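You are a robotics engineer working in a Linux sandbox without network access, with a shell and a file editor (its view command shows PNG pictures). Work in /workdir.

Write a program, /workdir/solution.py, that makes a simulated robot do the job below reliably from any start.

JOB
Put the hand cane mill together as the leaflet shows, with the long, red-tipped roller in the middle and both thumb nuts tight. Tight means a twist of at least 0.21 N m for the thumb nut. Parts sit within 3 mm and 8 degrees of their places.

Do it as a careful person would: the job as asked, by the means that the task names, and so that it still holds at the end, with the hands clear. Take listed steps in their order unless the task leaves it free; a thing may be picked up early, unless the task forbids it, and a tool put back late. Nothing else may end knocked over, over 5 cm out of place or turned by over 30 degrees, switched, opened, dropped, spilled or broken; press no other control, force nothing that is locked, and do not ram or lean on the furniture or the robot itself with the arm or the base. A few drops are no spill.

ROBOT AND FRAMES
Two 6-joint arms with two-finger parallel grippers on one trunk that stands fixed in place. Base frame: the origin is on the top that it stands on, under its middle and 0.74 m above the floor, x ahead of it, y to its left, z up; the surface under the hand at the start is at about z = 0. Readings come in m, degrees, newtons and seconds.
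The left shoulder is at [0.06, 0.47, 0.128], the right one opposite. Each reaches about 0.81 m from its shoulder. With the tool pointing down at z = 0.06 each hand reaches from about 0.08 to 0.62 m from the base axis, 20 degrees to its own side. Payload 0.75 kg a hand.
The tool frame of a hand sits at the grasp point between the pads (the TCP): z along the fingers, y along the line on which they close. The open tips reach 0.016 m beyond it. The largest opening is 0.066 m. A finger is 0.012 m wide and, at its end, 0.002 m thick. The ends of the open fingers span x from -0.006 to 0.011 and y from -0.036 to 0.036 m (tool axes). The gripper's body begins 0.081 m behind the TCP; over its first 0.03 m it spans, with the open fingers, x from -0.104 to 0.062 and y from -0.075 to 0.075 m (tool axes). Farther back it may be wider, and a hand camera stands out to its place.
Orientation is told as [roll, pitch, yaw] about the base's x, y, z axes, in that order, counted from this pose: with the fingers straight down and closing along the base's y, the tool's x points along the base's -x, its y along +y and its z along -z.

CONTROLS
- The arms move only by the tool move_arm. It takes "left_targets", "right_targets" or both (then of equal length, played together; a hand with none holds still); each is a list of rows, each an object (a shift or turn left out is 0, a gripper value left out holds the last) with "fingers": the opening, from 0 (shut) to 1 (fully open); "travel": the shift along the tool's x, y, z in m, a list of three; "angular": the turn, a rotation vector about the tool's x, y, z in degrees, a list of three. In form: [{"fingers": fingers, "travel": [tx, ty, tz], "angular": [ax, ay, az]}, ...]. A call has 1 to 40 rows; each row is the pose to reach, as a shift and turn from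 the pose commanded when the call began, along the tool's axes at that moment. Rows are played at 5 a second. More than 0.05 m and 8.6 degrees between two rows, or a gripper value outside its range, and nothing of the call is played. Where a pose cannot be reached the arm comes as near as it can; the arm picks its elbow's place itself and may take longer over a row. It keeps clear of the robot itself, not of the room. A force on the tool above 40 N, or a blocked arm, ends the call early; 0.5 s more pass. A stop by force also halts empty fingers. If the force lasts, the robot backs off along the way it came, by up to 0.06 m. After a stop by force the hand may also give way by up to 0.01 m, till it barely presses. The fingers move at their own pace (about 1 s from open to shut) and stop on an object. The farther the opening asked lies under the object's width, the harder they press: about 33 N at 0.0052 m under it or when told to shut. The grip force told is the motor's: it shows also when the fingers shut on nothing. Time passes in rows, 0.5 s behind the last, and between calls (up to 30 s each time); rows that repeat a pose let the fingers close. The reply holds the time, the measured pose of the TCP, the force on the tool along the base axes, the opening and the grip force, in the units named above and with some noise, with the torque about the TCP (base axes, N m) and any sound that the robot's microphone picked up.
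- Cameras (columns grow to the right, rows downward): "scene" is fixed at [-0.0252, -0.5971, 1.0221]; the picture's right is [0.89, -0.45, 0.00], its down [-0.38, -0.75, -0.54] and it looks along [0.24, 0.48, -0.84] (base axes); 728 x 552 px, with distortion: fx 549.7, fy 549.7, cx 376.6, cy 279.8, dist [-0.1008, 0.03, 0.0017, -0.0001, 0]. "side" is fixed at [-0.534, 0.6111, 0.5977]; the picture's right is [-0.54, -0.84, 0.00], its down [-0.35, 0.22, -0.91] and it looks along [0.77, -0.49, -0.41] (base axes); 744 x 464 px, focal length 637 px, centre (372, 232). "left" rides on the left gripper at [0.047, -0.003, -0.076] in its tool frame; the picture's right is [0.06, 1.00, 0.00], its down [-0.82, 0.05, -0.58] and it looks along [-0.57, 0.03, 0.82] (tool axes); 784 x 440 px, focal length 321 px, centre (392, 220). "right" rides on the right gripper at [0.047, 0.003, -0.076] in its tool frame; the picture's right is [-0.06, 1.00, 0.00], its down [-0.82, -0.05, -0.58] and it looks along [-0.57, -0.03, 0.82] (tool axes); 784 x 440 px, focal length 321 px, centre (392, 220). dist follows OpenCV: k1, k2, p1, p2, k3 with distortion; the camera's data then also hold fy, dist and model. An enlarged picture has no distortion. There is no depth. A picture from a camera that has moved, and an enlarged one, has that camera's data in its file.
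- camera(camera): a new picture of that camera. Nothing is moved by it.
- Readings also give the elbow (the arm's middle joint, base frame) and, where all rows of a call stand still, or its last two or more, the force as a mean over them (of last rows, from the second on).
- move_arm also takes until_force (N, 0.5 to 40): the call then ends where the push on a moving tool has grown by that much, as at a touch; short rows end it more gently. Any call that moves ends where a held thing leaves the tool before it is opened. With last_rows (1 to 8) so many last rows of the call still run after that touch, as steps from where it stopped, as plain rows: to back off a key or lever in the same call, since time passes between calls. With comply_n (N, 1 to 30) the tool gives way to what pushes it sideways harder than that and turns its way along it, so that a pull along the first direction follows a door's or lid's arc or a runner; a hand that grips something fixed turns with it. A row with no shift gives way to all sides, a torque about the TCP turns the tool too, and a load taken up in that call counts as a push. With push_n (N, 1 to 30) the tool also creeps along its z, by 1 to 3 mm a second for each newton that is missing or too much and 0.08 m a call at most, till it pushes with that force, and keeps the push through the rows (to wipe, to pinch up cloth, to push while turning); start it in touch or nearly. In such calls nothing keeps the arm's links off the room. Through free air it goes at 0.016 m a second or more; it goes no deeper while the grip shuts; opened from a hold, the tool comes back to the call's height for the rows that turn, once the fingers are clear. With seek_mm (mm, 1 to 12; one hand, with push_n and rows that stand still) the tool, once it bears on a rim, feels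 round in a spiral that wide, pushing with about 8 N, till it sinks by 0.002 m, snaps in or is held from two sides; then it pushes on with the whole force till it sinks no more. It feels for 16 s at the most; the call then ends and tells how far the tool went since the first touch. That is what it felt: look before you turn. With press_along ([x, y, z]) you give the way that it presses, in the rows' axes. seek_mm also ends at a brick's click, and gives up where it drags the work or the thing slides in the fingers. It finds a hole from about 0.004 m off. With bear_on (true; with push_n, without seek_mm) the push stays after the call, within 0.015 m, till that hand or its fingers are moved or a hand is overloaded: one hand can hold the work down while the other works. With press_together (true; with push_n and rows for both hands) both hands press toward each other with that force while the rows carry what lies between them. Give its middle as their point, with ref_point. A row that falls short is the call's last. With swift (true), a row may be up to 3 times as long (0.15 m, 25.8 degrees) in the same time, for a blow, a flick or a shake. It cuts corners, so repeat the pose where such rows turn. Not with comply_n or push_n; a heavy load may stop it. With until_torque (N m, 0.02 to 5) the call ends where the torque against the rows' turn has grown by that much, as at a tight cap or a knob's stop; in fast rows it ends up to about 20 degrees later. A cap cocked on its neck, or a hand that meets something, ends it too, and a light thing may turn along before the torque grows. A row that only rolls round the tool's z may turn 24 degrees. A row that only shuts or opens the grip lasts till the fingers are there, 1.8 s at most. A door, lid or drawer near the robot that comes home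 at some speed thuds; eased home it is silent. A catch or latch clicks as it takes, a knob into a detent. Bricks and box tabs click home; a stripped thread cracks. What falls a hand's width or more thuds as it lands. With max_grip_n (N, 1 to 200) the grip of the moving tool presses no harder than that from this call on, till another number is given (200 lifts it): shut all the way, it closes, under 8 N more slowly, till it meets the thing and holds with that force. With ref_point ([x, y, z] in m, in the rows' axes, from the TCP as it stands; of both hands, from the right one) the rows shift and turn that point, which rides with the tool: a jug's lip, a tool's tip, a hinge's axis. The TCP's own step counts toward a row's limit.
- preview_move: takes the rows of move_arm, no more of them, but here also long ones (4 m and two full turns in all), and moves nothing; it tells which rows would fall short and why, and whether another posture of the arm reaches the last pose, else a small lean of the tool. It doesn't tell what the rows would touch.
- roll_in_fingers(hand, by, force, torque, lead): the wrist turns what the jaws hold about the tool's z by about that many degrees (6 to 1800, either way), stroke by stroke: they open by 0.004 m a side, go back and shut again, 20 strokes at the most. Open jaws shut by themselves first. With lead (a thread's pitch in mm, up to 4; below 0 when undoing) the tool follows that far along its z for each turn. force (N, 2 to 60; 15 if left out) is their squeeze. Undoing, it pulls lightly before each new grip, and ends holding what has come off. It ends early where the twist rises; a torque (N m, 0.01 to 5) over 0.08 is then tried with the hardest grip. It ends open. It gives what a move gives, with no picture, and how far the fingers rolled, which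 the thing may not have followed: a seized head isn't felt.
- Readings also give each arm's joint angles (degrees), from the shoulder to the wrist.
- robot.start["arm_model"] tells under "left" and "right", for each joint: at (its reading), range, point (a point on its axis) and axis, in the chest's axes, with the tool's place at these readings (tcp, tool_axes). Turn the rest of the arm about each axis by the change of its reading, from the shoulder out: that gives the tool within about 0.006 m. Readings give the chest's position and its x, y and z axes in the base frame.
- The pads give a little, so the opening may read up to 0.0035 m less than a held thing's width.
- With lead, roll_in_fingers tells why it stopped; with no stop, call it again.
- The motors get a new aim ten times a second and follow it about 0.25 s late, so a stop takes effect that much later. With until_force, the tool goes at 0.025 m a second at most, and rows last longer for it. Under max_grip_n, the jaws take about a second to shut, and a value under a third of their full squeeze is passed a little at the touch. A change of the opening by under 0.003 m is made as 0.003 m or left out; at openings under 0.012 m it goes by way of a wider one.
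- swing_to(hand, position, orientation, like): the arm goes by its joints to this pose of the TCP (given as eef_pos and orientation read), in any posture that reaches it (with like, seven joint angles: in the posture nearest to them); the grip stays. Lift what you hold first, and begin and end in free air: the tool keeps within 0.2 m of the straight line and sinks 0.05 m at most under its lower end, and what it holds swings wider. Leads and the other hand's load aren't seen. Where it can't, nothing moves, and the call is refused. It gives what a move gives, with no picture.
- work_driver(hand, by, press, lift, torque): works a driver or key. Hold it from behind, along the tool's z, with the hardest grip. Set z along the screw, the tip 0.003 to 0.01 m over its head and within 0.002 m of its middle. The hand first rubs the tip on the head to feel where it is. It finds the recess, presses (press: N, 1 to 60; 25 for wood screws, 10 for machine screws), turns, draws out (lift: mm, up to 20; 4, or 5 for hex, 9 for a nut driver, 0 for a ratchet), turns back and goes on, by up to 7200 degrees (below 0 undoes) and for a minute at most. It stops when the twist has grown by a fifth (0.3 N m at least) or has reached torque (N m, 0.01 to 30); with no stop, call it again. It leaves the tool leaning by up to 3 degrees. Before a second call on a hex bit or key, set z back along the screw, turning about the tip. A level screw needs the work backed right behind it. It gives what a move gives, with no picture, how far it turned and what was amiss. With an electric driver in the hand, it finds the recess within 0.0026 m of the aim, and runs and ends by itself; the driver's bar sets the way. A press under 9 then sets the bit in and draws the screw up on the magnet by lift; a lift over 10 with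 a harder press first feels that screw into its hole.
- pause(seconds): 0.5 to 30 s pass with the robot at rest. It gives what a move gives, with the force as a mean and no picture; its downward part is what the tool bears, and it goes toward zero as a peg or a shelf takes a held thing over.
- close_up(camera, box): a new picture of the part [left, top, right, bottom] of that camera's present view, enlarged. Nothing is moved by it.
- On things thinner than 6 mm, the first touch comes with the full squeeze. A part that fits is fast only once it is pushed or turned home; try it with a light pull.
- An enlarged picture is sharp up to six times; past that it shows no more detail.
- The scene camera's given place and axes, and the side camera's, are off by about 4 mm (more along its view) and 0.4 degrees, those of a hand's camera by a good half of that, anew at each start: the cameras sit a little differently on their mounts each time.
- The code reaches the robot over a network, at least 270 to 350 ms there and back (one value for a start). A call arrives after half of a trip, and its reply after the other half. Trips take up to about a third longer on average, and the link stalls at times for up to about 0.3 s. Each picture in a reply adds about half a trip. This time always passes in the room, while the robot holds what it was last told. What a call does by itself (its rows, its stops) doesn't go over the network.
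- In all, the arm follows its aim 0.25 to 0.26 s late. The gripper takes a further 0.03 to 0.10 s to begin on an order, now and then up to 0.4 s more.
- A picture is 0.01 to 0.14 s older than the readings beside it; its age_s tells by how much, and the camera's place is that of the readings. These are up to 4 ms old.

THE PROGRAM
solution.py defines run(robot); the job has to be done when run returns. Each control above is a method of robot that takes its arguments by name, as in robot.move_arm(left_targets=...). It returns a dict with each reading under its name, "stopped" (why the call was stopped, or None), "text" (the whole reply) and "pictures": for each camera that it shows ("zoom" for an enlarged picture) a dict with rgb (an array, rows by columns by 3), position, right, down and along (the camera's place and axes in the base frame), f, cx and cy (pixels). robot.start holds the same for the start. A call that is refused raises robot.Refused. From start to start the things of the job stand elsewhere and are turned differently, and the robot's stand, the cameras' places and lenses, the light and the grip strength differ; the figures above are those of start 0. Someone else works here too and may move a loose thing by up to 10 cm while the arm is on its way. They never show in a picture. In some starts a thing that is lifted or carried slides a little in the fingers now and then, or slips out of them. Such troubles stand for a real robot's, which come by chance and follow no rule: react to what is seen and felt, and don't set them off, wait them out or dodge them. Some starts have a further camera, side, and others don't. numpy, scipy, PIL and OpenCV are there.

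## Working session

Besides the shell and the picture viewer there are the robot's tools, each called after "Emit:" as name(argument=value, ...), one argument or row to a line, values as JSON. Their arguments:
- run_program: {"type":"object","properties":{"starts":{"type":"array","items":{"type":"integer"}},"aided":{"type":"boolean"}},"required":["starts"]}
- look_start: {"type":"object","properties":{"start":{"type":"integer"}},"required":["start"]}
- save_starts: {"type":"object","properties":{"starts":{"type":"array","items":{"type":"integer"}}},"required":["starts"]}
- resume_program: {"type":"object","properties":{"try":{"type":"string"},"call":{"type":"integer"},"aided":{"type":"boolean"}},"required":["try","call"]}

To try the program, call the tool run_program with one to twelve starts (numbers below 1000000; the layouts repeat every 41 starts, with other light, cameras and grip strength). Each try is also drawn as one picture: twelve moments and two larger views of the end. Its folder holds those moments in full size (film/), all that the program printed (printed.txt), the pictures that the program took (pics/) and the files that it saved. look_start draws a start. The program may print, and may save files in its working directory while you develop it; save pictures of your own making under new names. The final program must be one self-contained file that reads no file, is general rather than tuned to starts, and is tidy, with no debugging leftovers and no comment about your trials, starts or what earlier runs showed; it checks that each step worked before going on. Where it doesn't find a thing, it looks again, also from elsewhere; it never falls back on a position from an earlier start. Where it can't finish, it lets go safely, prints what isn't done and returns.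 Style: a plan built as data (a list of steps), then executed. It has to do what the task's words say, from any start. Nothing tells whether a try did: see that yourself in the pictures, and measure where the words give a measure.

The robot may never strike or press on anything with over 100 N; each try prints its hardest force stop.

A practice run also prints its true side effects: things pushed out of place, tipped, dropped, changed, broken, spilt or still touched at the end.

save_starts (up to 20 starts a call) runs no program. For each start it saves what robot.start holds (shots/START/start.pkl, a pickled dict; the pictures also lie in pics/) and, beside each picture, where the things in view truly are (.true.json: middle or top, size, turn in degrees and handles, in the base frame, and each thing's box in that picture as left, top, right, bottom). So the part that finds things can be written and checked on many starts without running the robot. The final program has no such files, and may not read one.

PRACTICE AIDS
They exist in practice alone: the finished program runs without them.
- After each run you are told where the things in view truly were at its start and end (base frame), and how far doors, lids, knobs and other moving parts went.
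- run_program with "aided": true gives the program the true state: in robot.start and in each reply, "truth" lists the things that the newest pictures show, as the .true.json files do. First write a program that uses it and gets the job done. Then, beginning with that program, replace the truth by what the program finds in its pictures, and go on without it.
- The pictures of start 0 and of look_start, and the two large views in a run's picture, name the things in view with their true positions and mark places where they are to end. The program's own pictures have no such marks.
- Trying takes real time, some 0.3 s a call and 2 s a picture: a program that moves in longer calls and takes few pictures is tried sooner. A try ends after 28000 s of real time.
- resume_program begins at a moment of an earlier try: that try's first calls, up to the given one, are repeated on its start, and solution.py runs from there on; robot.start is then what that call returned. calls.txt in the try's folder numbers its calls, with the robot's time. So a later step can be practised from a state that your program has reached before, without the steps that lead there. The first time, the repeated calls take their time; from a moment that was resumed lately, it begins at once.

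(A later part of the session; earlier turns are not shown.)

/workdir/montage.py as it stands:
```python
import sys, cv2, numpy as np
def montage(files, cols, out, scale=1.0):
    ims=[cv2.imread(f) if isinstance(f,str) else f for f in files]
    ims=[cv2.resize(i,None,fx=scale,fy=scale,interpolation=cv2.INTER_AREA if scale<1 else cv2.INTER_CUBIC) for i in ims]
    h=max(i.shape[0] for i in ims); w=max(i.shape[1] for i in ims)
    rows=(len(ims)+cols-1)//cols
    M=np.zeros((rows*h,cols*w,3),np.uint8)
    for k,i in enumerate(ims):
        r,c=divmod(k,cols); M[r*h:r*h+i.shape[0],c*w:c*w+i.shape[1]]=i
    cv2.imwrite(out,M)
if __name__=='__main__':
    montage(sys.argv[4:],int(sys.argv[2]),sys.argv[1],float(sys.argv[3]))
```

Emit:
run_program(
  starts=[2],
  aided=true,
)

```text
start 2: the program ran to its end; ended at 3 s after 6 calls; force stops 0; side effects: none; picture: runs/003_start2/film.png
truly, at the start (base frame, m): bronze bush middle [0.415, 0.315, 0.009], turned 77.0 degrees; short roller middle [0.561, 0.412, 0.064], turned -6.0 degrees; gear middle [0.227, -0.045, 0.011], turned 73.0 degrees; bronze bush middle [0.283, 0.347, 0.009], turned -38.0 degrees; long roller middle [0.257, 0.477, 0.024], turned -67.0 degrees; gear middle [0.331, -0.084, 0.011], turned 78.0 degrees; bronze bush middle [0.205, 0.496, 0.012], turned -131.0 degrees; short roller middle [0.282, 0.582, 0.064], turned -14.0 degrees; gear middle [0.481, 0.017, 0.011], turned -116.0 degrees; spacer tube middle [0.406, 0.432, 0.062], turned -85.0 degrees; spacer tube middle [0.411, 0.382, 0.062], turned -85.0 degrees; bridge plate middle [0.143, 0.193, 0.006], turned -86.0 degrees; crank middle [0.469, -0.199, 0.037], turned 112.0 degrees; thumb nut middle [0.192, 0.029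, 0.009], turned -5.0 degrees; thumb nut middle [0.041, -0.25, 0.009], turned -81.0 degrees; draining block middle [0.399, 0.522, 0.02], turned -85.0 degrees
truly, at the end (base frame, m): bronze bush middle [0.415, 0.315, 0.009], turned 77.0 degrees; short roller middle [0.561, 0.412, 0.064], turned -6.0 degrees; gear middle [0.227, -0.045, 0.011], turned 73.0 degrees; bronze bush middle [0.283, 0.347, 0.009], turned -38.0 degrees; long roller middle [0.257, 0.477, 0.024], turned -67.0 degrees; gear middle [0.331, -0.084, 0.011], turned 78.0 degrees; bronze bush middle [0.205, 0.496, 0.012], turned -131.0 degrees; short roller middle [0.282, 0.582, 0.064], turned -14.0 degrees; gear middle [0.481, 0.017, 0.011], turned -116.0 degrees; spacer tube middle [0.406, 0.432, 0.062], turned -85.0 degrees; spacer tube middle [0.411, 0.382, 0.062], turned -85.0 degrees; bridge plate middle [0.143, 0.193, 0.006], turned -86.0 degrees; crank middle [0.469, -0.199, 0.037], turned 112.0 degrees; thumb nut middle [0.192, 0.029, 0.009], turned -5.0 degrees; thumb nut middle [0.041, -0.25, 0.009], turned -81.0 degrees; draining block middle [0.399, 0.522, 0.02], turned -85.0 degrees
15, 0.009], "size": [0.03, 0.029, 0.018], "yaw": 77.0, "tilt": 0, "foot_top_z": [0.0, 0.018]}, {"name": "short roller", "centre": [0.561, 0.412, 0.064], "size": [0.048, 0.048, 0.128], "yaw": -6.0, "tilt": 0, "foot_top_z": [0.0, 0.129]}, {"name": "gear", "centre": [0.227, -0.045, 0.011], "size": [0.049, 0.049, 0.022], "yaw": 73.0, "tilt": 0, "foot_top_z": [0.0, 0.022]}, {"name": "bronze bush", "centre": [0.283, 0.347, 0.009], "size": [0.03, 0.029, 0.018], "yaw": -38.0, "tilt": 0, "foot_top_z": [0.0, 0.018]}, {"name": "long roller", "centre": [0.257, 0.477, 0.024], "size": [0.048, 0.048, 0.15], "yaw": -67.0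, "tilt": 90, "foot_top_z": [-0.005, 0.052]}, {"name": "gear", "centre": [0.331, -0.084, 0.011], "size": [0.049, 0.049, 0.022], "yaw": 78.0, "tilt": 0, "foot_top_z": [0.0, 0.022]}, {"name": "bronze bush", "centre": [0.205, 0.496, 0.012], "size": [0.03, 0.029, 0.018], "yaw": -131.0, "tilt": 69, "foot_top_z": [-0.01, 0.034]}, {"name": "short roller", "centre": [0.282, 0.582, 0.064], "size": [0.048, 0.048, 0.128], "yaw": -14.0, "tilt": 0, "foot_top_z": [0.0, 0.129]}, {"name": "gear", "centre": [0.481, 0.017, 0.011], "size": [0.049, 0.049, 0.022], "yaw": -116.0, "tilt": 0, "foot_top_z": [0.0, 0.022]}, {"name": "spacer tube", "centre": [0.406, 0.432, 0.062], "size": [0.02, 0.02, 0.079], "yaw": -85.0, "tilt": 0, "foot_top_z": [0.022, 0.101]}, {"name": "spacer tube", "centre": [0.411, 0.382, 0.062], "size": [0.02, 0.02, 0.079], "yaw": -85.0, "tilt": 0, "foot_top_z": [0.022, 0.101]}, {"name": "bridge plate", "centre": [0.143, 0.193, 0.006], "size": [0.25, 0.05, 0.012], "yaw": -86.0, "tilt": 0, "foot_top_z": [0.0, 0.012]}, {"name": "crank", "centre": [0.469, -0.199, 0.037], "size": [0.133, 0.03, 0.073], "yaw": 112.0, "tilt": 0, "foot_top_z": [0.0, 0.073]}, {"name": "thumb nut", "centre": [0.192, 0.029, 0.009], "size": [0.032, 0.032, 0.017], "yaw": -5.0, "tilt": 0, "foot_top_z": [0.0, 0.017]}, {"name": "thumb nut", "centre": [0.041, -0.25, 0.009], "size": [0.032, 0.032, 0.017], "yaw": -81.0, "tilt": 0, "foot_top_z": [0.0, 0.017]}, {"name": "draining block", "centre": [0.399, 0.522, 0.02], "size": [0.33, 0.07, 0.04], "yaw": -85.0, "tilt": 0, "foot_top_z": [0.0, 0.04]}]
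2.12 times; it has an f, cx and cy of its own
{'position': array([ 0.0154, -0.5426,  0.9635]), 'right': array([ 0.9245, -0.3811,  0.    ]), 'down': array([-0.3072, -0.7452, -0.5919]), 'along': array([ 0.2256,  0.5472, -0.806 ]), 'f': 1117.1, 'cx': 49.8, 'cy': 440.6, 'age_s': 0.052} (549, 728, 3)
taken
```

```bash
cd /workdir; ls -R runs/003_start2 | head -60; cat runs/003_start2/calls.txt; ls pics
```

```text
runs/003_start2:
calls.txt
film
film.png
pics
printed.txt
solution.py

runs/003_start2/film:
00_0s.png
01_0s.png
02_0s.png
03_0s.png
04_0s.png
05_0s.png
06_3s.png
07_3s.png
08_3s.png
09_3s.png
10_3s.png
11_3s.png

runs/003_start2/pics:
000_left.json
000_left.png
000_right.json
000_right.png
000_scene.json
000_scene.png
000_side.json
000_side.png
001_zoom.json
001_zoom.png
002_zoom.json
002_zoom.png
003_zoom.json
003_zoom.png
004_zoom.json
004_zoom.png
005_zoom.json
005_zoom.png
006_side.json
006_side.png
1 0.3 s close_up
2 0.8 s close_up
3 1.2 s close_up
4 1.7 s close_up
5 2.3 s close_up
6 2.8 s camera
```

View /workdir/runs/003_start2/film.png

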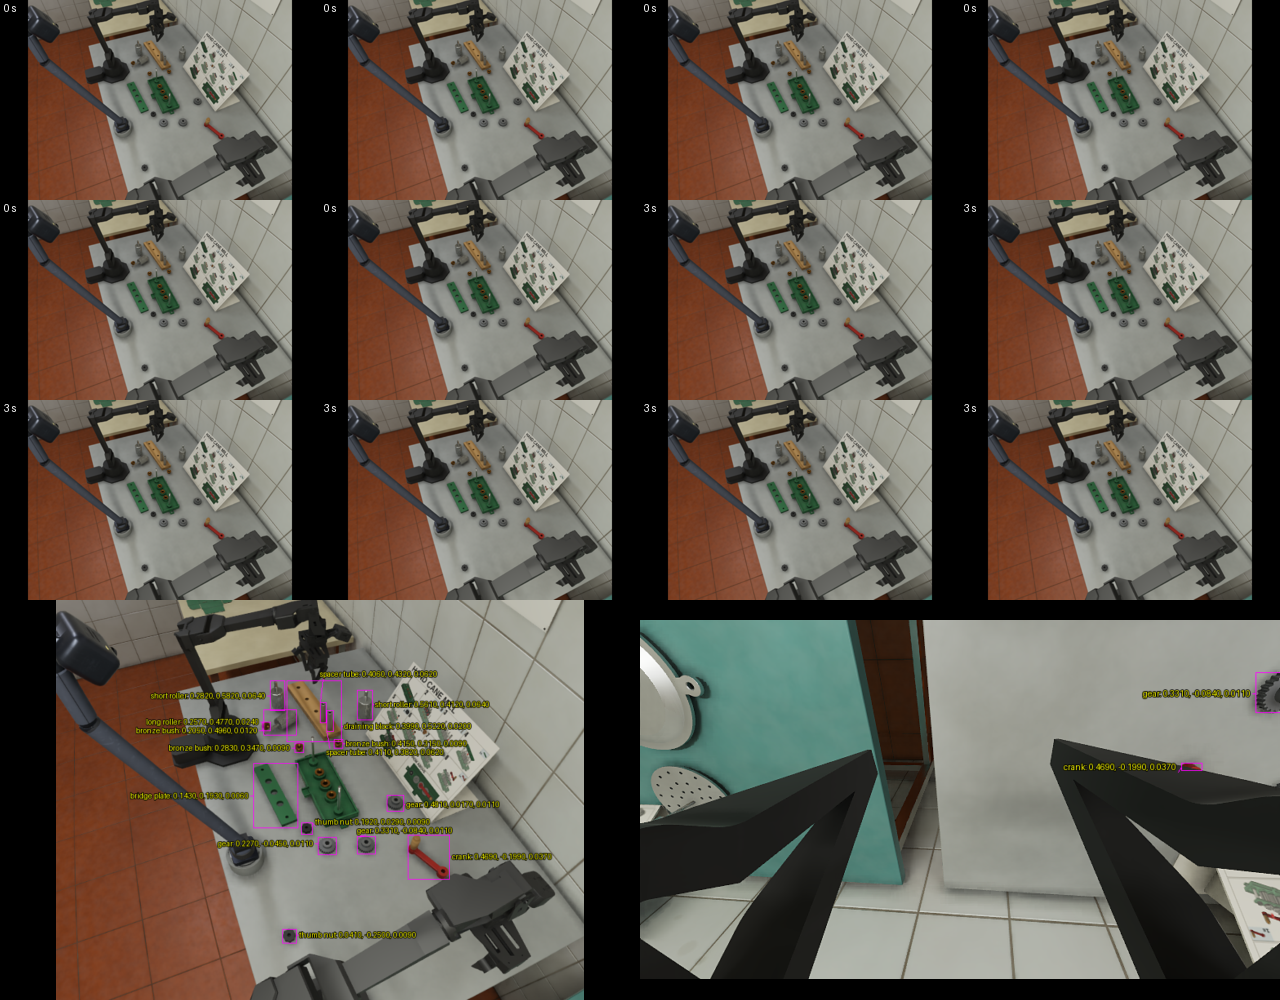

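```bash
cd /workdir; python3 montage.py tmp/m.png 2 1 runs/003_start2/pics/00{1,3,4,5}_zoom.png
```

```text
(no output)
```

View /workdir/tmp/m.png

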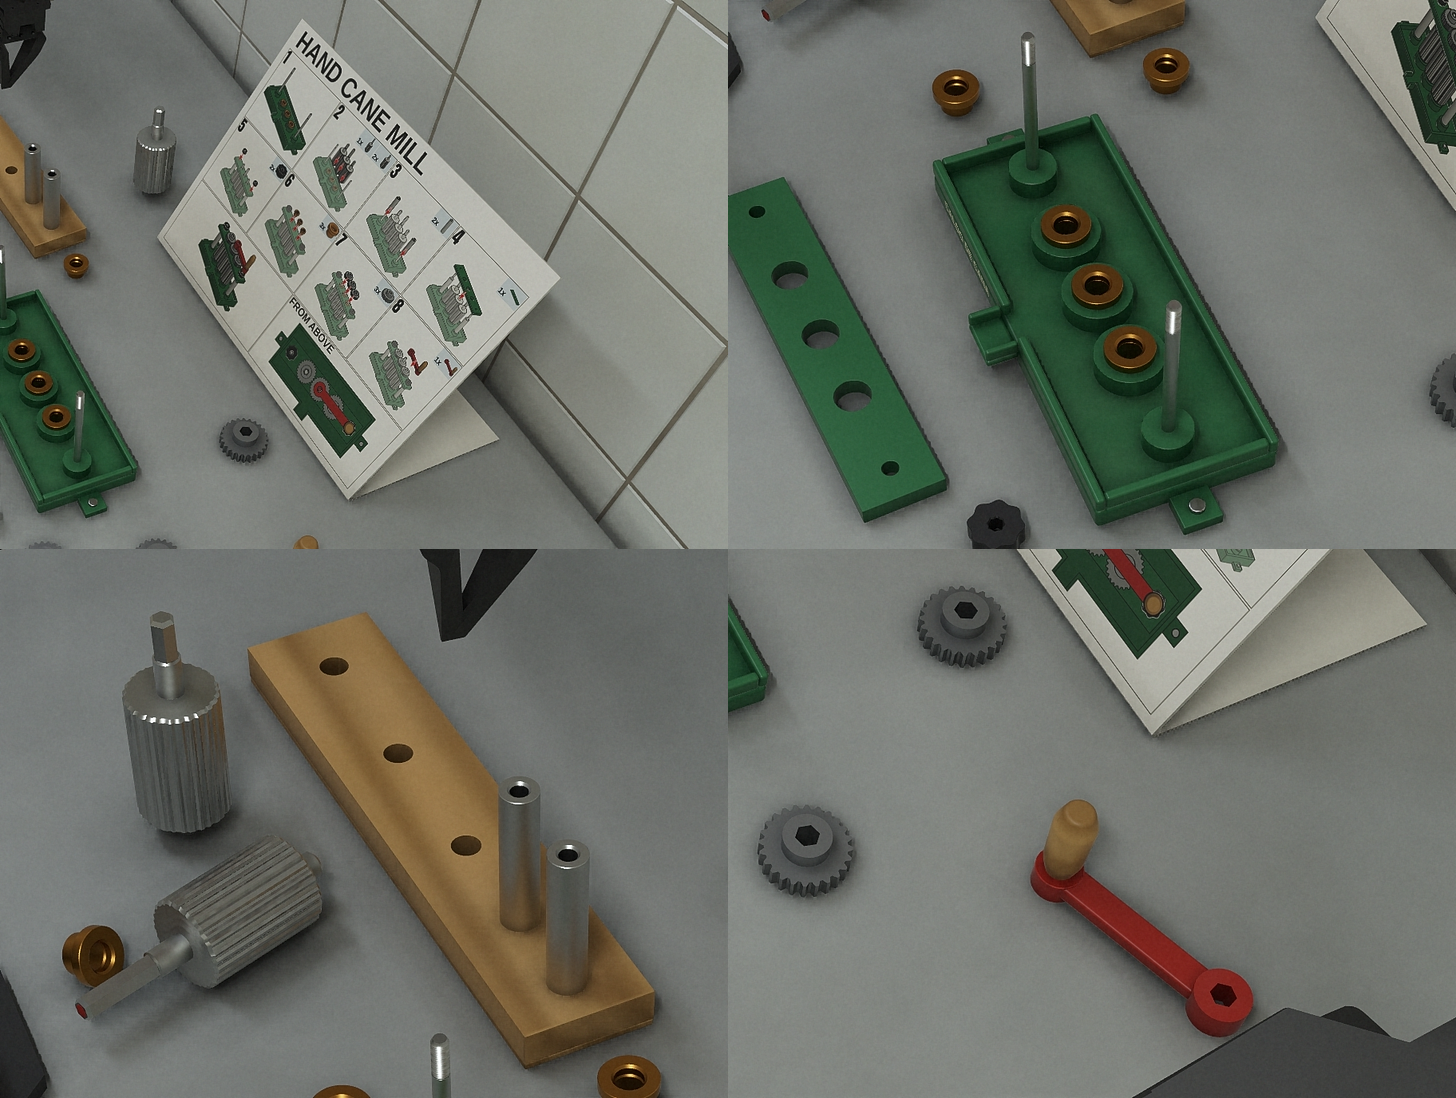

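```bash
cd /workdir; python3 montage.py tmp/m.png 2 1 shots/{2,3,9,13}/pics/000_side.png; ls shots/*/pics/000_side.png | wc -l
```

```text
30
```

View /workdir/tmp/m.png

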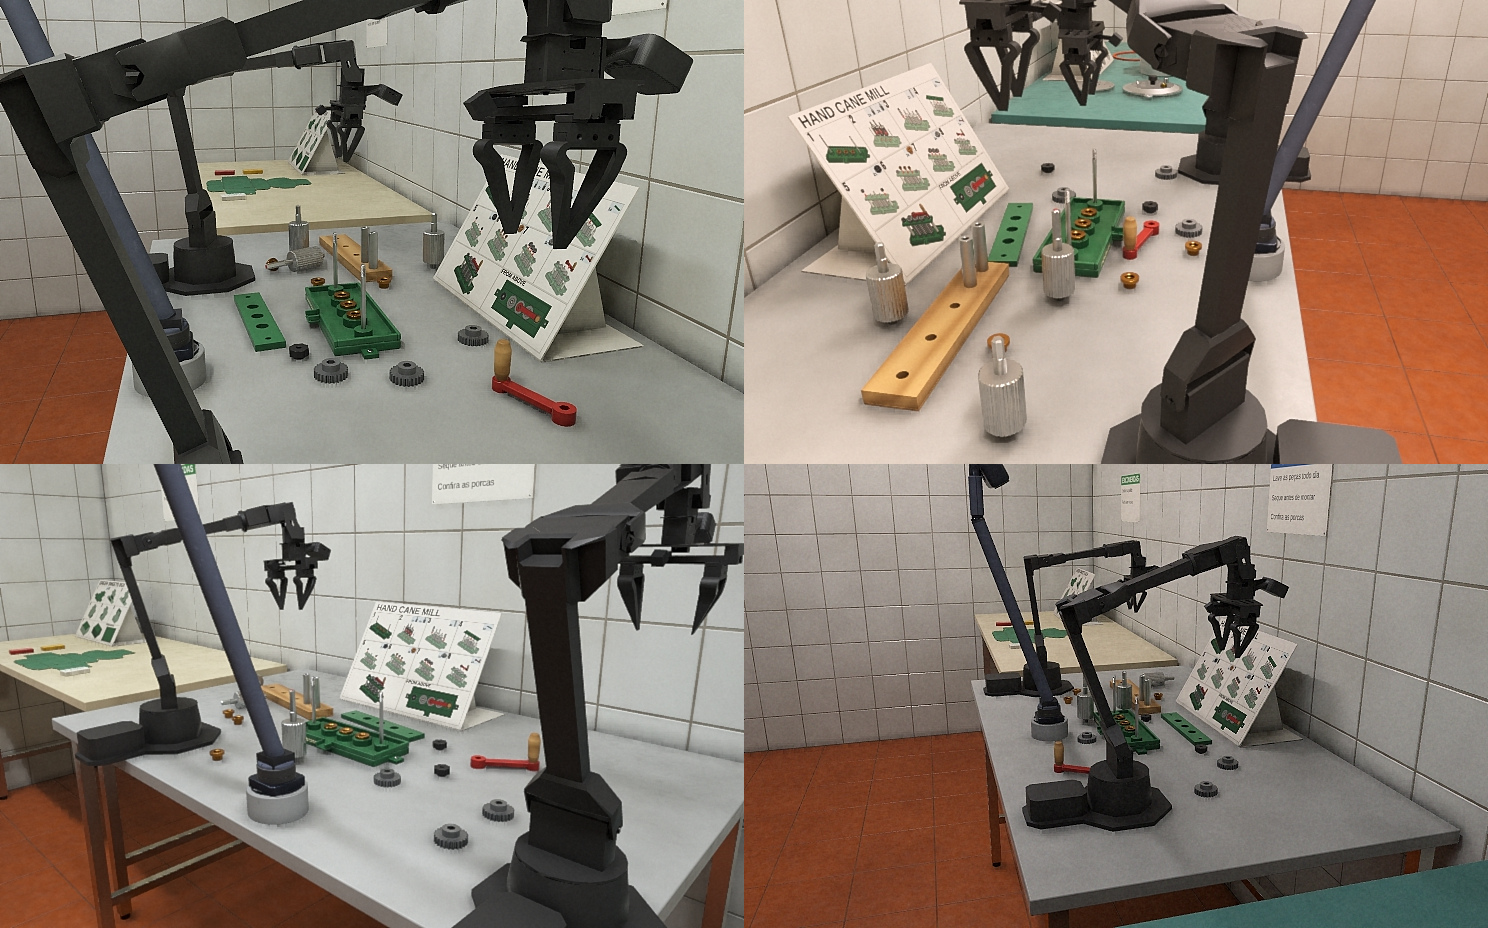

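```bash
cd /workdir; cat > solution.py <<'E'
import numpy as np, cv2, json
def run(robot):
    r=robot.close_up(camera='side', box=[330,130,510,275])
    r=robot.close_up(camera='scene', box=[0,0,728,552])
    print(robot.start['text'])
    print(json.dumps(robot.start.get('truth'),default=str)[:300])
    # right hand camera to the leaflet
    r=robot.swing_to(hand='right', position=[0.42,0.12,0.27], orientation=[0,0,0])
    print(r['text'])
    r=robot.camera(camera='right')
    r=robot.close_up(camera='right', box=[260,180,520,440])
E
```

```text
(no output)
```

Emit:
run_program(
  starts=[9],
  aided=true,
)

```text
start 9: the program crashed; ended at 1 s after 3 calls; force stops 0; side effects: none; picture: runs/004_start9/film.png
truly, at the start (base frame, m): bronze bush middle [0.061, 0.282, 0.009], turned -62.0 degrees; short roller middle [0.324, 0.57, 0.024], turned 78.0 degrees; gear middle [0.211, -0.051, 0.011], turned 165.0 degrees; bronze bush middle [0.244, 0.524, 0.009], turned 104.0 degrees; long roller middle [0.162, 0.156, 0.075], turned 22.0 degrees; gear middle [0.112, -0.268, 0.011], turned -61.0 degrees; bronze bush middle [0.228, 0.457, 0.009], turned -80.0 degrees; short roller middle [0.476, 0.759, 0.024], turned -13.0 degrees; gear middle [0.234, -0.273, 0.011], turned 94.0 degrees; spacer tube middle [0.416, 0.417, 0.062], turned -102.0 degrees; spacer tube middle [0.405, 0.368, 0.062], turned -102.0 degrees; bridge plate middle [0.445, 0.182, 0.006], turned -96.0 degrees; crank middle [0.422, -0.172, 0.037], turned -54.0 degrees; thumb nut middle [0.421, -0.014, 0.009], turned 46.0 degrees; thumb nut middle [0.307, -0.105, 0.009], turned 127.0 degrees; draining block middle [0.435, 0.505, 0.02], turned -102.0 degrees
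truly, at the end (base frame, m): bronze bush middle [0.061, 0.282, 0.009], turned -62.0 degrees; short roller middle [0.324, 0.57, 0.024], turned 78.0 degrees; gear middle [0.211, -0.051, 0.011], turned 165.0 degrees; bronze bush middle [0.244, 0.524, 0.009], turned 104.0 degrees; long roller middle [0.162, 0.156, 0.075], turned 22.0 degrees; gear middle [0.112, -0.268, 0.011], turned -61.0 degrees; bronze bush middle [0.228, 0.457, 0.009], turned -80.0 degrees; short roller middle [0.476, 0.759, 0.024], turned -13.0 degrees; gear middle [0.234, -0.273, 0.011], turned 94.0 degrees; spacer tube middle [0.416, 0.417, 0.062], turned -102.0 degrees; spacer tube middle [0.405, 0.368, 0.062], turned -102.0 degrees; bridge plate middle [0.445, 0.182, 0.006], turned -96.0 degrees; crank middle [0.422, -0.172, 0.037], turned -54.0 degrees; thumb nut middle [0.421, -0.014, 0.009], turned 46.0 degrees; thumb nut middle [0.307, -0.105, 0.009], turned 127.0 degrees; draining block middle [0.435, 0.505, 0.02], turned -102.0 degrees
t: 0.0
left_eef_pos: [0.3135, 0.3363, 0.2968]
left_orientation: [0.2, 0.5, -0.1]
left_contact_force: [-0.5, 0.6, 0.4]
left_wrist_torque: [0.01, 0.02, 0.04]
left_finger_gap: 0.0659
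left_gripper_force: 0.1
left_joint angles: [27.8, -12.1, 0.0, 90.0, 0.1, 102.7, 27.6]
left_elbow: [0.0561, 0.4721, 0.434]
right_eef_pos: [0.3003, -0.4701, 0.3266]
right_orientation: [-0.1, 0.3, -0.2]
right_contact_force: [0.2, 0.1, -0.2]
right_wrist_torque: [0.01, -0.08, -0.01]
right_finger_gap: 0.0659
right_gripper_force: 0.0
right_joint angles: [0.0, -19.3, 0.0, 90.7, -0.1, 108.9, 0.1]
right_elbow: [0.0169, -0.47, 0.4311]
chest position: [-0.0, 0.0, 0.1279]
chest axes: [[1.0, 0.0, 0.0], [0.0, 1.0, 0.0], [0.0, 0.0, 1.0]]
[{"name": "bronze bush", "centre": [0.061, 0.282, 0.009], "size": [0.03, 0.029, 0.018], "yaw": -62.0, "tilt": 0, "foot_top_z": [0.0, 0.018]}, {"name": "short roller", "centre": [0.324, 0.57, 0.024], "size": [0.048, 0.048, 0.128], "yaw": 78.0, "tilt": 90, "foot_top_z": [-0.01, 0.057]}, {"name": "gear
Traceback (most recent call last):
  File "solution.py", line 8, in run
    r=robot.swing_to(hand='right', position=[0.42,0.12,0.27], orientation=[0,0,0])
Refused: it found no way there; nothing moved
```

View /workdir/runs/004_start9/pics/001_zoom.png

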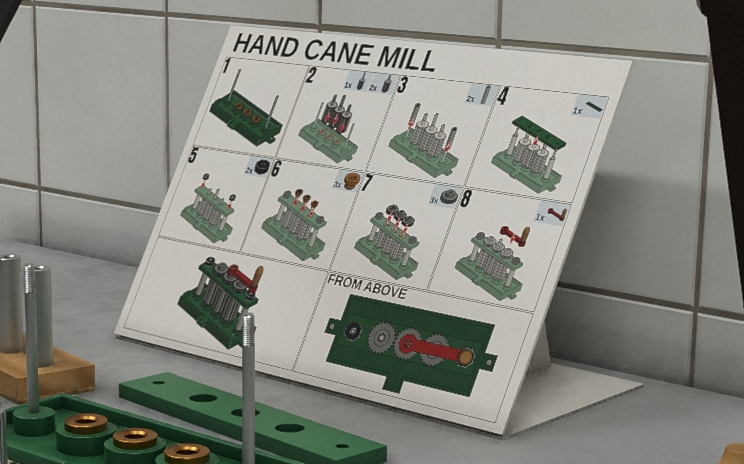

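```bash
cd /workdir; which gcc g++ cc clang; python3 --version; python3 -c "import numba" ; python3 -c "import torch"; python3 -c "import sklearn"; python3 -c "import matplotlib"; lscpu | grep -E "Model name|Flags" | cut -c1-900; df -h /workdir | tail -1
cat > solution.py <<'E'
import numpy as np, cv2, json, os, time
def run(robot):
    print(os.getcwd(), os.path.exists('/workdir/montage.py'))
    def show(r,t0):
        print('real %.2f'%(time.time()-t0), 'keys', list(r.keys()), list(r.get('pictures',{}).keys()))
        print(r['text'])
    t0=time.time(); r=robot.move_arm(right_targets=[{'travel':[0,0,0.01*i]} for i in range(1,6)]); show(r,t0)
    t0=time.time(); r=robot.pause(seconds=1); show(r,t0)
    t0=time.time(); r=robot.preview_move(right_targets=[{'travel':[-0.5,0,0.0]}]); show(r,t0)
    t0=time.time(); r=robot.camera(camera='right'); show(r,t0)
    t0=time.time(); r=robot.close_up(camera='right', box=[260,180,520,440]); show(r,t0)
    t0=time.time(); r=robot.swing_to(hand='right', position=[0.35,-0.1,0.25], orientation=[0,0,0]); show(r,t0)
    t0=time.time(); r=robot.move_arm(right_targets=[{'travel':[0,0,0.0]} for i in range(1,41)]); show(r,t0)
E
```

```text
Python 3.13.15
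/dev/vda        252G  1.6G   80G   2% /which: no gcc in (/usr/local/sbin:/usr/local/bin:/usr/sbin:/usr/bin:/sbin:/bin)
which: no g++ in (/usr/local/sbin:/usr/local/bin:/usr/sbin:/usr/bin:/sbin:/bin)
which: no cc in (/usr/local/sbin:/usr/local/bin:/usr/sbin:/usr/bin:/sbin:/bin)
which: no clang in (/usr/local/sbin:/usr/local/bin:/usr/sbin:/usr/bin:/sbin:/bin)
Traceback (most recent call last):
  File "<string>", line 1, in <module>
    import numba
ModuleNotFoundError: No module named 'numba'
Traceback (most recent call last):
  File "<string>", line 1, in <module>
    import torch
ModuleNotFoundError: No module named 'torch'
Traceback (most recent call last):
  File "<string>", line 1, in <module>
    import sklearn
ModuleNotFoundError: No module named 'sklearn'
Traceback (most recent call last):
  File "<string>", line 1, in <module>
    import matplotlib
ModuleNotFoundError: No module named 'matplotlib'
bash: lscpu: command not found
```

Emit:
run_program(
  starts=[0],
)

```text
start 0: the program ran to its end; ended at 16 s after 7 calls; force stops 0; side effects: none; picture: runs/005_start0/film.png
truly, at the start (base frame, m): bronze bush middle [0.373, 0.018, 0.009], turned 149.0 degrees; short roller middle [0.332, 0.163, 0.064], turned 153.0 degrees; gear middle [0.127, -0.335, 0.011], turned -112.0 degrees; bronze bush middle [0.534, 0.148, 0.009], turned -43.0 degrees; long roller middle [0.217, 0.014, 0.075], turned 69.0 degrees; gear middle [0.533, -0.42, 0.011], turned -72.0 degrees; bronze bush middle [0.148, 0.285, 0.009], turned -95.0 degrees; short roller middle [0.313, 0.47, 0.064], turned 42.0 degrees; gear middle [0.128, -0.056, 0.011], turned -36.0 degrees; spacer tube middle [0.425, 0.175, 0.062], turned -90.0 degrees; spacer tube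 middle [0.425, 0.125, 0.062], turned -90.0 degrees; bridge plate middle [0.444, -0.167, 0.006], turned 91.0 degrees; crank middle [0.321, -0.42, 0.037], turned -91.0 degrees; thumb nut middle [0.122, -0.195, 0.009], turned 17.0 degrees; thumb nut middle [0.215, -0.457, 0.009], turned 165.0 degrees; draining block middle [0.425, 0.265, 0.02], turned -90.0 degrees
truly, at the end (base frame, m): bronze bush middle [0.373, 0.018, 0.009], turned 149.0 degrees; short roller middle [0.332, 0.163, 0.064], turned 153.0 degrees; gear middle [0.127, -0.335, 0.011], turned -112.0 degrees; bronze bush middle [0.534, 0.148, 0.009], turned -43.0 degrees; long roller middle [0.217, 0.014, 0.075], turned 69.0 degrees; gear middle [0.533, -0.42, 0.011], turned -72.0 degrees; bronze bush middle [0.148, 0.285, 0.009], turned -95.0 degrees; short roller middle [0.313, 0.47, 0.064], turned 42.0 degrees; gear middle [0.128, -0.056, 0.011], turned -36.0 degrees; spacer tube middle [0.425, 0.175, 0.062], turned -90.0 degrees; spacer tube middle [0.425, 0.125, 0.062], turned -90.0 degrees; bridge plate middle [0.444, -0.167, 0.006], turned 91.0 degrees; crank middle [0.321, -0.42, 0.037], turned -91.0 degrees; thumb nut middle [0.122, -0.195, 0.009], turned 17.0 degrees; thumb nut middle [0.215, -0.457, 0.009], turned 165.0 degrees; draining block middle [0.425, 0.265, 0.02], turned -90.0 degrees
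imes; it has an f, cx and cy of its own
real 1.06 keys ['stopped', 'text', 't', 'left_eef_pos', 'left_orientation', 'left_contact_force', 'left_wrist_torque', 'left_finger_gap', 'left_gripper_force', 'left_joint angles', 'left_elbow', 'right_eef_pos', 'right_orientation', 'right_contact_force', 'right_wrist_torque', 'right_finger_gap', 'right_gripper_force', 'right_joint angles', 'right_elbow', 'chest position', 'chest axes', 'pictures'] []
t: 6.8
left_eef_pos: [0.3152, 0.163, 0.275]
left_orientation: [0.5, 0.4, -0.1]
left_contact_force: [-0.5, -0.4, 0.1]
left_wrist_torque: [-0.01, 0.0, -0.02]
left_finger_gap: 0.066
left_gripper_force: 0.1
left_joint angles: [50.3, 9.4, 0.0, 69.0, 0.0, 102.3, 50.2]
left_elbow: [0.1289, 0.3869, 0.4141]
right_eef_pos: [0.3502, -0.1017, 0.2449]
right_orientation: [-0.3, 0.3, 0.2]
right_contact_force: [-10.8, -14.7, -9.3]
right_wrist_torque: [0.31, -0.18, 0.04]
right_finger_gap: 0.066
right_gripper_force: 0.1
right_joint angles: [51.7, 24.4, 0.0, 52.5, 0.1, 103.6, 51.6]
right_elbow: [0.17, -0.33, 0.377]
chest position: [-0.0, -0.0002, 0.1278]
chest axes: [[1.0, 0.0, 0.0], [0.0, 1.0, 0.0], [0.0, 0.0, 1.0]]
real 2.98 keys ['stopped', 'text', 't', 'left_eef_pos', 'left_orientation', 'left_contact_force', 'left_mean force', 'left_wrist_torque', 'left_finger_gap', 'left_gripper_force', 'left_joint angles', 'left_elbow', 'right_eef_pos', 'right_orientation', 'right_contact_force', 'right_mean force', 'right_wrist_torque', 'right_finger_gap', 'right_gripper_force', 'right_joint angles', 'right_elbow', "right joints allow a turn about the tool's z of", 'chest position', 'chest axes', 'pictures'] []
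t: 15.7
left_eef_pos: [0.3151, 0.1629, 0.2749]
left_orientation: [0.5, 0.4, -0.1]
left_contact_force: [-0.6, 0.4, 0.5]
left_mean force: [-0.28, 0.36, -0.09]
left_wrist_torque: [0.04, 0.0, -0.02]
left_finger_gap: 0.066
left_gripper_force: 0.1
left_joint angles: [50.3, 9.4, 0.0, 69.0, 0.0, 102.3, 50.2]
left_elbow: [0.1289, 0.3869, 0.4141]
right_eef_pos: [0.3502, -0.1, 0.245]
right_orientation: [-0.3, 0.3, 0.2]
right_contact_force: [-5.9, -8.9, -3.9]
right_mean force: [-8.44, -11.64, -6.69]
right_wrist_torque: [0.18, -0.12, 0.02]
right_finger_gap: 0.066
right_gripper_force: 0.0
right_joint angles: [51.9, 24.7, 0.0, 52.0, 0.1, 103.8, 51.6]
right_elbow: [0.1708, -0.3291, 0.3759]
right joints allow a turn about the tool's z of: [120.0, -220.0]
chest position: [-0.0, -0.0002, 0.1278]
chest axes: [[1.0, 0.0, 0.0], [0.0, 1.0, 0.0], [0.0, 0.0, 1.0]]
```

```bash
cd /workdir
cat > lib.py <<'E'
import numpy as np, cv2, pickle, math, time
from scipy.spatial.transform import Rotation as Rot
R0=np.diag([-1.,1,-1])
def rv(v): return Rot.from_rotvec(v).as_matrix()
def logR(R): return Rot.from_matrix(R).as_rotvec()
def rpy2R(o): return Rot.from_euler('xyz',o,degrees=True).as_matrix()@R0
def R2rpy(R): return Rot.from_matrix(R@R0).as_euler('xyz',degrees=True)
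def T(R=None,p=None):
    M=np.eye(4)
    if R is not None: M[:3,:3]=R
    if p is not None: M[:3,3]=p
    return M
def inv(M): return T(M[:3,:3].T,-M[:3,:3].T@M[:3,3])
def Rx(a): return rv([a,0,0])
def Ry(a): return rv([0,a,0])
def Rz(a): return rv([0,0,a])
SG={'left':-1,'right':1}
def fk(hand,q):
    """q: 6 joints in rad"""
    s=SG[hand]
    M=T(Rz(s*q[0]),[0.06,-s*0.47,0.128])@T(Ry(q[1]))
    M=M@T(Ry(q[2]-np.pi/2),[0.06,0,0.3])@T(Rx(s*q[3]),[0.3,0,0])@T(Ry(q[4]))@T(Rx(s*q[5]),[0.2,0,0])
    return M@T(np.array([[0,0,1.],[0,1,0],[-1,0,0]]))
def q6(r,hand):
    a=r[hand+'_joint angles']; return np.radians([a[0],a[1],a[3],a[4],a[5],a[6]])
def pose(r,hand): return T(rpy2R(r[hand+'_orientation']),r[hand+'_eef_pos'])
def campose(p): return T(np.column_stack([p['right'],p['down'],p['along']]),p['position'])
class Rec:
    def __init__(s,robot):
        s.r=robot; s.log=[('start',{},s.strip(robot.start))]; s.last=robot.start; s.Refused=robot.Refused; s.start=robot.start
    def strip(s,r):
        d=dict(r); d['pictures']={c:{k:(v if k!='rgb' else cv2.imencode('.png',v)[1].tobytes()) for k,v in p.items()} for c,p in r.get('pictures',{}).items()}
        return d
    def __getattr__(s,n):
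        def f(**k):
            r=getattr(s.r,n)(**k); s.log.append((n,k,s.strip(r)))
            if 'left_eef_pos' in r: s.last=r
            return r
        return f
    def save(s): pickle.dump(s.log,open('log.pkl','wb'))
def load(path):
    L=pickle.load(open(path+'/log.pkl','rb'))
    for n,k,r in L:
        for p in r['pictures'].values(): p['rgb']=cv2.imdecode(np.frombuffer(p['rgb'],np.uint8),1)
    return L
def rows_to(C,G,step=0.03,ang=6,fingers=None):
    D=inv(C)@G; v=np.degrees(logR(D[:3,:3])); t=D[:3,3]
    n=int(max(1,math.ceil(np.linalg.norm(t)/step),math.ceil(np.linalg.norm(v)/ang)))
    rows=[{'travel':[float(x) for x in t*i/n],'angular':[float(x) for x in v*i/n]} for i in range(1,n+1)]
    if fingers is not None:
        for r in rows: r['fingers']=fingers
    return rows
E
python3 - <<'E'
import sys; sys.path.insert(0,'/workdir')
from lib import *
for s in (0,2,9):
    d=pickle.load(open(f'/workdir/shots/{s}/start.pkl','rb'))
    for h in ('left','right'):
        a=d['arm_model'][h]['at']; M=fk(h,np.radians([a[0],a[1],a[3],a[4],a[5],a[6]])); P=pose(d,h)
        print(np.round((M[:3,3]-P[:3,3])*1000,2),np.round(np.degrees(logR(M[:3,:3].T@P[:3,:3])),2))
        C=inv(M)@campose(d['pictures'][h]); print(np.round(C[:3],4).tolist(), d['pictures'][h]['f'],d['pictures'][h]['rgb'].shape)
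import collections
for s in range(30):
    d=pickle.load(open(f'/workdir/shots/{s}/start.pkl','rb'))
    print(s,[ (c,p['rgb'].shape[:2],p['f'],'D' if 'dist' in p else '') for c,p in d['pictures'].items() if c!='right'], np.round(d['pictures']['scene']['position'],2), d['chest position'], d['arm_model']['left']['point'][1])
E
cat > solution.py <<'E'
import sys; sys.path.insert(0,'/workdir')
from lib import *
def run(robot):
    R=Rec(robot); h='right'
    def rep(tag,r,C):
        P=pose(r,h); print(tag,'t',r['t'],'cmd',np.round(C[:3,3]*1000,1),'meas',np.round(P[:3,3]*1000,1),'err',np.round((P[:3,3]-C[:3,3])*1000,1),r[h+'_orientation'],r[h+'_contact_force'],r['stopped'])
    C=T(R0,[0.33,-0.12,0.2]); r=R.swing_to(hand=h,position=list(C[:3,3]),orientation=[0,0,0]); rep('swing',r,C)
    for i in range(3): r=R.pause(seconds=1); rep('pause',r,C)
    for ax in range(3):
        for d in [1]*6+[-1]*12+[1]*6:
            G=C.copy(); G[ax,3]+=d*0.0015
            r=R.move_arm(right_targets=rows_to(C,G)); C=G; rep('ax%d %+d'%(ax,d),r,C)
        for i in range(2): r=R.pause(seconds=2); rep('pause',r,C)
    R.save()
E
```

```text
[ 0.1 -0.4 -0.4] [ 0.05 -0.03 -0.08]
[[0.0599, -0.8158, -0.5753, 0.0479], [0.9982, 0.0489, 0.0344, -0.0024], [0.0, -0.5763, 0.8171, -0.0753]] 320.6 (440, 784, 3)
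[ 0.38  0.4  -0.2 ] [ 0.   -0.03  0.04]
[[-0.0613, -0.8157, -0.5752, 0.0471], [0.9982, -0.0504, -0.0349, 0.0021], [-0.0005, -0.5762, 0.8173, -0.0766]] 320.6 (440, 784, 3)
[ 0.32 -0.1  -0.23] [ 0.05 -0.01 -0.03]
[[0.0612, -0.8167, -0.5737, 0.0465], [0.9982, 0.0504, 0.0346, -0.0031], [0.0007, -0.5748, 0.8182, -0.075]] 320.6 (440, 784, 3)
[ 0.48 -0.01 -0.27] [ 0.03 -0.02  0.02]
[[-0.0597, -0.8171, -0.5736, 0.0476], [0.9983, -0.0486, -0.0347, 0.0031], [0.0005, -0.5745, 0.8184, -0.0764]] 320.6 (440, 784, 3)
[ 0.33 -0.13  0.05] [-0.   -0.01 -0.03]
[[0.0612, -0.8154, -0.5755, 0.0478], [0.9982, 0.0501, 0.0351, -0.004], [0.0002, -0.5766, 0.8171, -0.0748]] 320.6 (440, 784, 3)
[ 0.37  0.04 -0.13] [ 0.03 -0.06  0.09]
[[-0.0598, -0.8155, -0.5757, 0.0472], [0.9981, -0.049, -0.0346, 0.0032], [0.0001, -0.5768, 0.8169, -0.0765]] 320.6 (440, 784, 3)
0 [('scene', (552, 728), 549.7, 'D'), ('left', (440, 784), 320.6, ''), ('side', (464, 744), 637.4, '')] [-0.03 -0.6   1.02] [-0.0, -0.0002, 0.1278] [0.06, 0.47, 0.0]
1 [('scene', (552, 728), 681.8, 'D'), ('left', (440, 784), 320.6, ''), ('side', (464, 744), 626.7, '')] [-0.55 -0.69  1.56] [0.0001, 0.0001, 0.1279] [0.06, 0.47, 0.0]
2 [('scene', (552, 728), 526.2, 'D'), ('left', (440, 784), 320.6, ''), ('side', (464, 744), 637.4, '')] [ 0.02 -0.54  0.96] [0.0001, 0.0, 0.128] [0.06, 0.47, 0.0]
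3 [('scene', (552, 728), 662.6, 'D'), ('left', (440, 784), 320.6, ''), ('side', (464, 744), 637.4, '')] [-0.23 -0.57  0.89] [0.0002, -0.0002, 0.1279] [0.06, 0.47, 0.0]
4 [('scene', (552, 728), 554.2, 'D'), ('left', (440, 784), 320.6, ''), ('side', (464, 744), 637.4, '')] [-0.02 -0.64  1.  ] [0.0002, 0.0001, 0.128] [0.06, 0.47, 0.0]
5 [('scene', (552, 728), 521.0, 'D'), ('left', (440, 784), 320.6, ''), ('side', (464, 744), 637.4, '')] [-0.16 -0.42  0.98] [-0.0, 0.0, 0.128] [0.06, 0.47, 0.0]
6 [('scene', (552, 728), 516.8, 'D'), ('left', (440, 784), 320.6, ''), ('side', (464, 744), 637.4, '')] [ 0.63 -0.77  0.75] [0.0, -0.0001, 0.128] [0.06, 0.47, 0.0]
7 [('scene', (552, 728), 681.8, 'D'), ('left', (440, 784), 320.6, ''), ('side', (464, 744), 637.4, '')] [-0.27 -0.93  0.93] [0.0, 0.0001, 0.128] [0.06, 0.47, 0.0]
8 [('scene', (552, 728), 681.8, 'D'), ('left', (440, 784), 320.6, ''), ('side', (464, 744), 637.4, '')] [-0.27  0.53  0.81] [0.0, -0.0, 0.1281] [0.06, 0.47, 0.0]
9 [('scene', (552, 728), 681.8, 'D'), ('left', (440, 784), 320.6, ''), ('side', (464, 744), 577.5, '')] [-0.42  0.9   1.4 ] [-0.0, 0.0, 0.1279] [0.06, 0.47, 0.0]
10 [('scene', (552, 728), 681.8, 'D'), ('left', (440, 784), 320.6, ''), ('side', (464, 744), 637.4, '')] [-0.14 -1.23  0.98] [0.0003, -0.0002, 0.1278] [0.06, 0.47, 0.0]
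11 [('scene', (552, 728), 681.8, 'D'), ('left', (440, 784), 320.6, ''), ('side', (464, 744), 613.0, '')] [-0.53 -1.25  1.08] [0.0001, -0.0002, 0.1279] [0.06, 0.47, 0.0]
12 [('scene', (552, 728), 544.7, 'D'), ('left', (440, 784), 320.6, ''), ('side', (464, 744), 637.4, '')] [-0.11 -0.55  1.  ] [0.0, 0.0001, 0.1281] [0.06, 0.47, 0.0]
13 [('scene', (552, 728), 535.9, 'D'), ('left', (440, 784), 320.6, ''), ('side', (464, 744), 637.4, '')] [-0.31  0.42  0.92] [-0.0, 0.0, 0.128] [0.06, 0.47, 0.0]
14 [('scene', (552, 728), 539.2, 'D'), ('left', (440, 784), 320.6, ''), ('side', (464, 744), 572.5, '')] [-0.2  -0.5   0.94] [0.0001, 0.0001, 0.1281] [0.06, 0.47, 0.0]
15 [('scene', (552, 728), 681.8, 'D'), ('left', (440, 784), 320.6, ''), ('side', (464, 744), 637.4, '')] [-0.43 -0.73  1.1 ] [0.0, 0.0001, 0.1279] [0.06, 0.47, 0.0]
16 [('scene', (552, 728), 589.3, 'D'), ('left', (440, 784), 320.6, ''), ('side', (464, 744), 637.4, '')] [-0.19  0.55  0.92] [0.0002, -0.0, 0.128] [0.06, 0.47, 0.0]
17 [('scene', (552, 728), 681.8, 'D'), ('left', (440, 784), 320.6, ''), ('side', (464, 744), 593.2, '')] [-0.7   0.84  1.42] [0.0001, 0.0002, 0.128] [0.06, 0.47, 0.0]
18 [('scene', (552, 728), 681.8, 'D'), ('left', (440, 784), 320.6, ''), ('side', (464, 744), 637.4, '')] [ 0.55 -1.21  0.93] [-0.0, 0.0002, 0.1279] [0.06, 0.47, 0.0]
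19 [('scene', (552, 728), 658.8, 'D'), ('left', (440, 784), 320.6, ''), ('side', (464, 744), 505.7, '')] [-0.16 -0.76  1.31] [0.0, -0.0, 0.1279] [0.06, 0.47, 0.0]
20 [('scene', (552, 728), 681.8, 'D'), ('left', (440, 784), 320.6, ''), ('side', (464, 744), 637.4, '')] [-0.24 -0.94  1.14] [0.0001, -0.0001, 0.128] [0.06, 0.47, 0.0]
21 [('scene', (552, 728), 550.4, 'D'), ('left', (440, 784), 320.6, ''), ('side', (464, 744), 608.4, '')] [0.61 0.43 0.98] [0.0, -0.0, 0.128] [0.06, 0.47, 0.0]
22 [('scene', (552, 728), 649.0, 'D'), ('left', (440, 784), 320.6, ''), ('side', (464, 744), 534.6, '')] [-0.23 -0.78  1.32] [-0.0001, 0.0001, 0.1279] [0.06, 0.47, 0.0]
23 [('scene', (552, 728), 681.8, 'D'), ('left', (440, 784), 320.6, ''), ('side', (464, 744), 591.1, '')] [-0.16  0.74  1.3 ] [-0.0001, 0.0001, 0.1279] [0.06, 0.47, 0.0]
24 [('scene', (552, 728), 681.8, 'D'), ('left', (440, 784), 320.6, ''), ('side', (464, 744), 514.1, '')] [-0.51 -1.22  1.15] [0.0, 0.0, 0.128] [0.06, 0.47, 0.0]
25 [('scene', (552, 728), 614.9, 'D'), ('left', (440, 784), 320.6, ''), ('side', (464, 744), 634.6, '')] [ 0.03 -1.02  0.75] [-0.0003, -0.0001, 0.128] [0.06, 0.47, 0.0]
26 [('scene', (552, 728), 601.5, 'D'), ('left', (440, 784), 320.6, ''), ('side', (464, 744), 627.1, '')] [-0.16 -0.43  0.99] [0.0001, -0.0, 0.1279] [0.06, 0.47, 0.0]
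27 [('scene', (552, 728), 681.8, 'D'), ('left', (440, 784), 320.6, ''), ('side', (464, 744), 528.0, '')] [-0.13 -0.94  1.03] [-0.0002, 0.0001, 0.1281] [0.06, 0.47, 0.0]
28 [('scene', (552, 728), 574.8, 'D'), ('left', (440, 784), 320.6, ''), ('side', (464, 744), 611.3, '')] [-0.2  -0.57  0.9 ] [0.0, -0.0, 0.1279] [0.06, 0.47, 0.0]
29 [('scene', (552, 728), 522.2, 'D'), ('left', (440, 784), 320.6, ''), ('side', (464, 744), 637.4, '')] [-0.16 -0.44  0.98] [0.0001, -0.0, 0.1281] [0.06, 0.47, 0.0]
```

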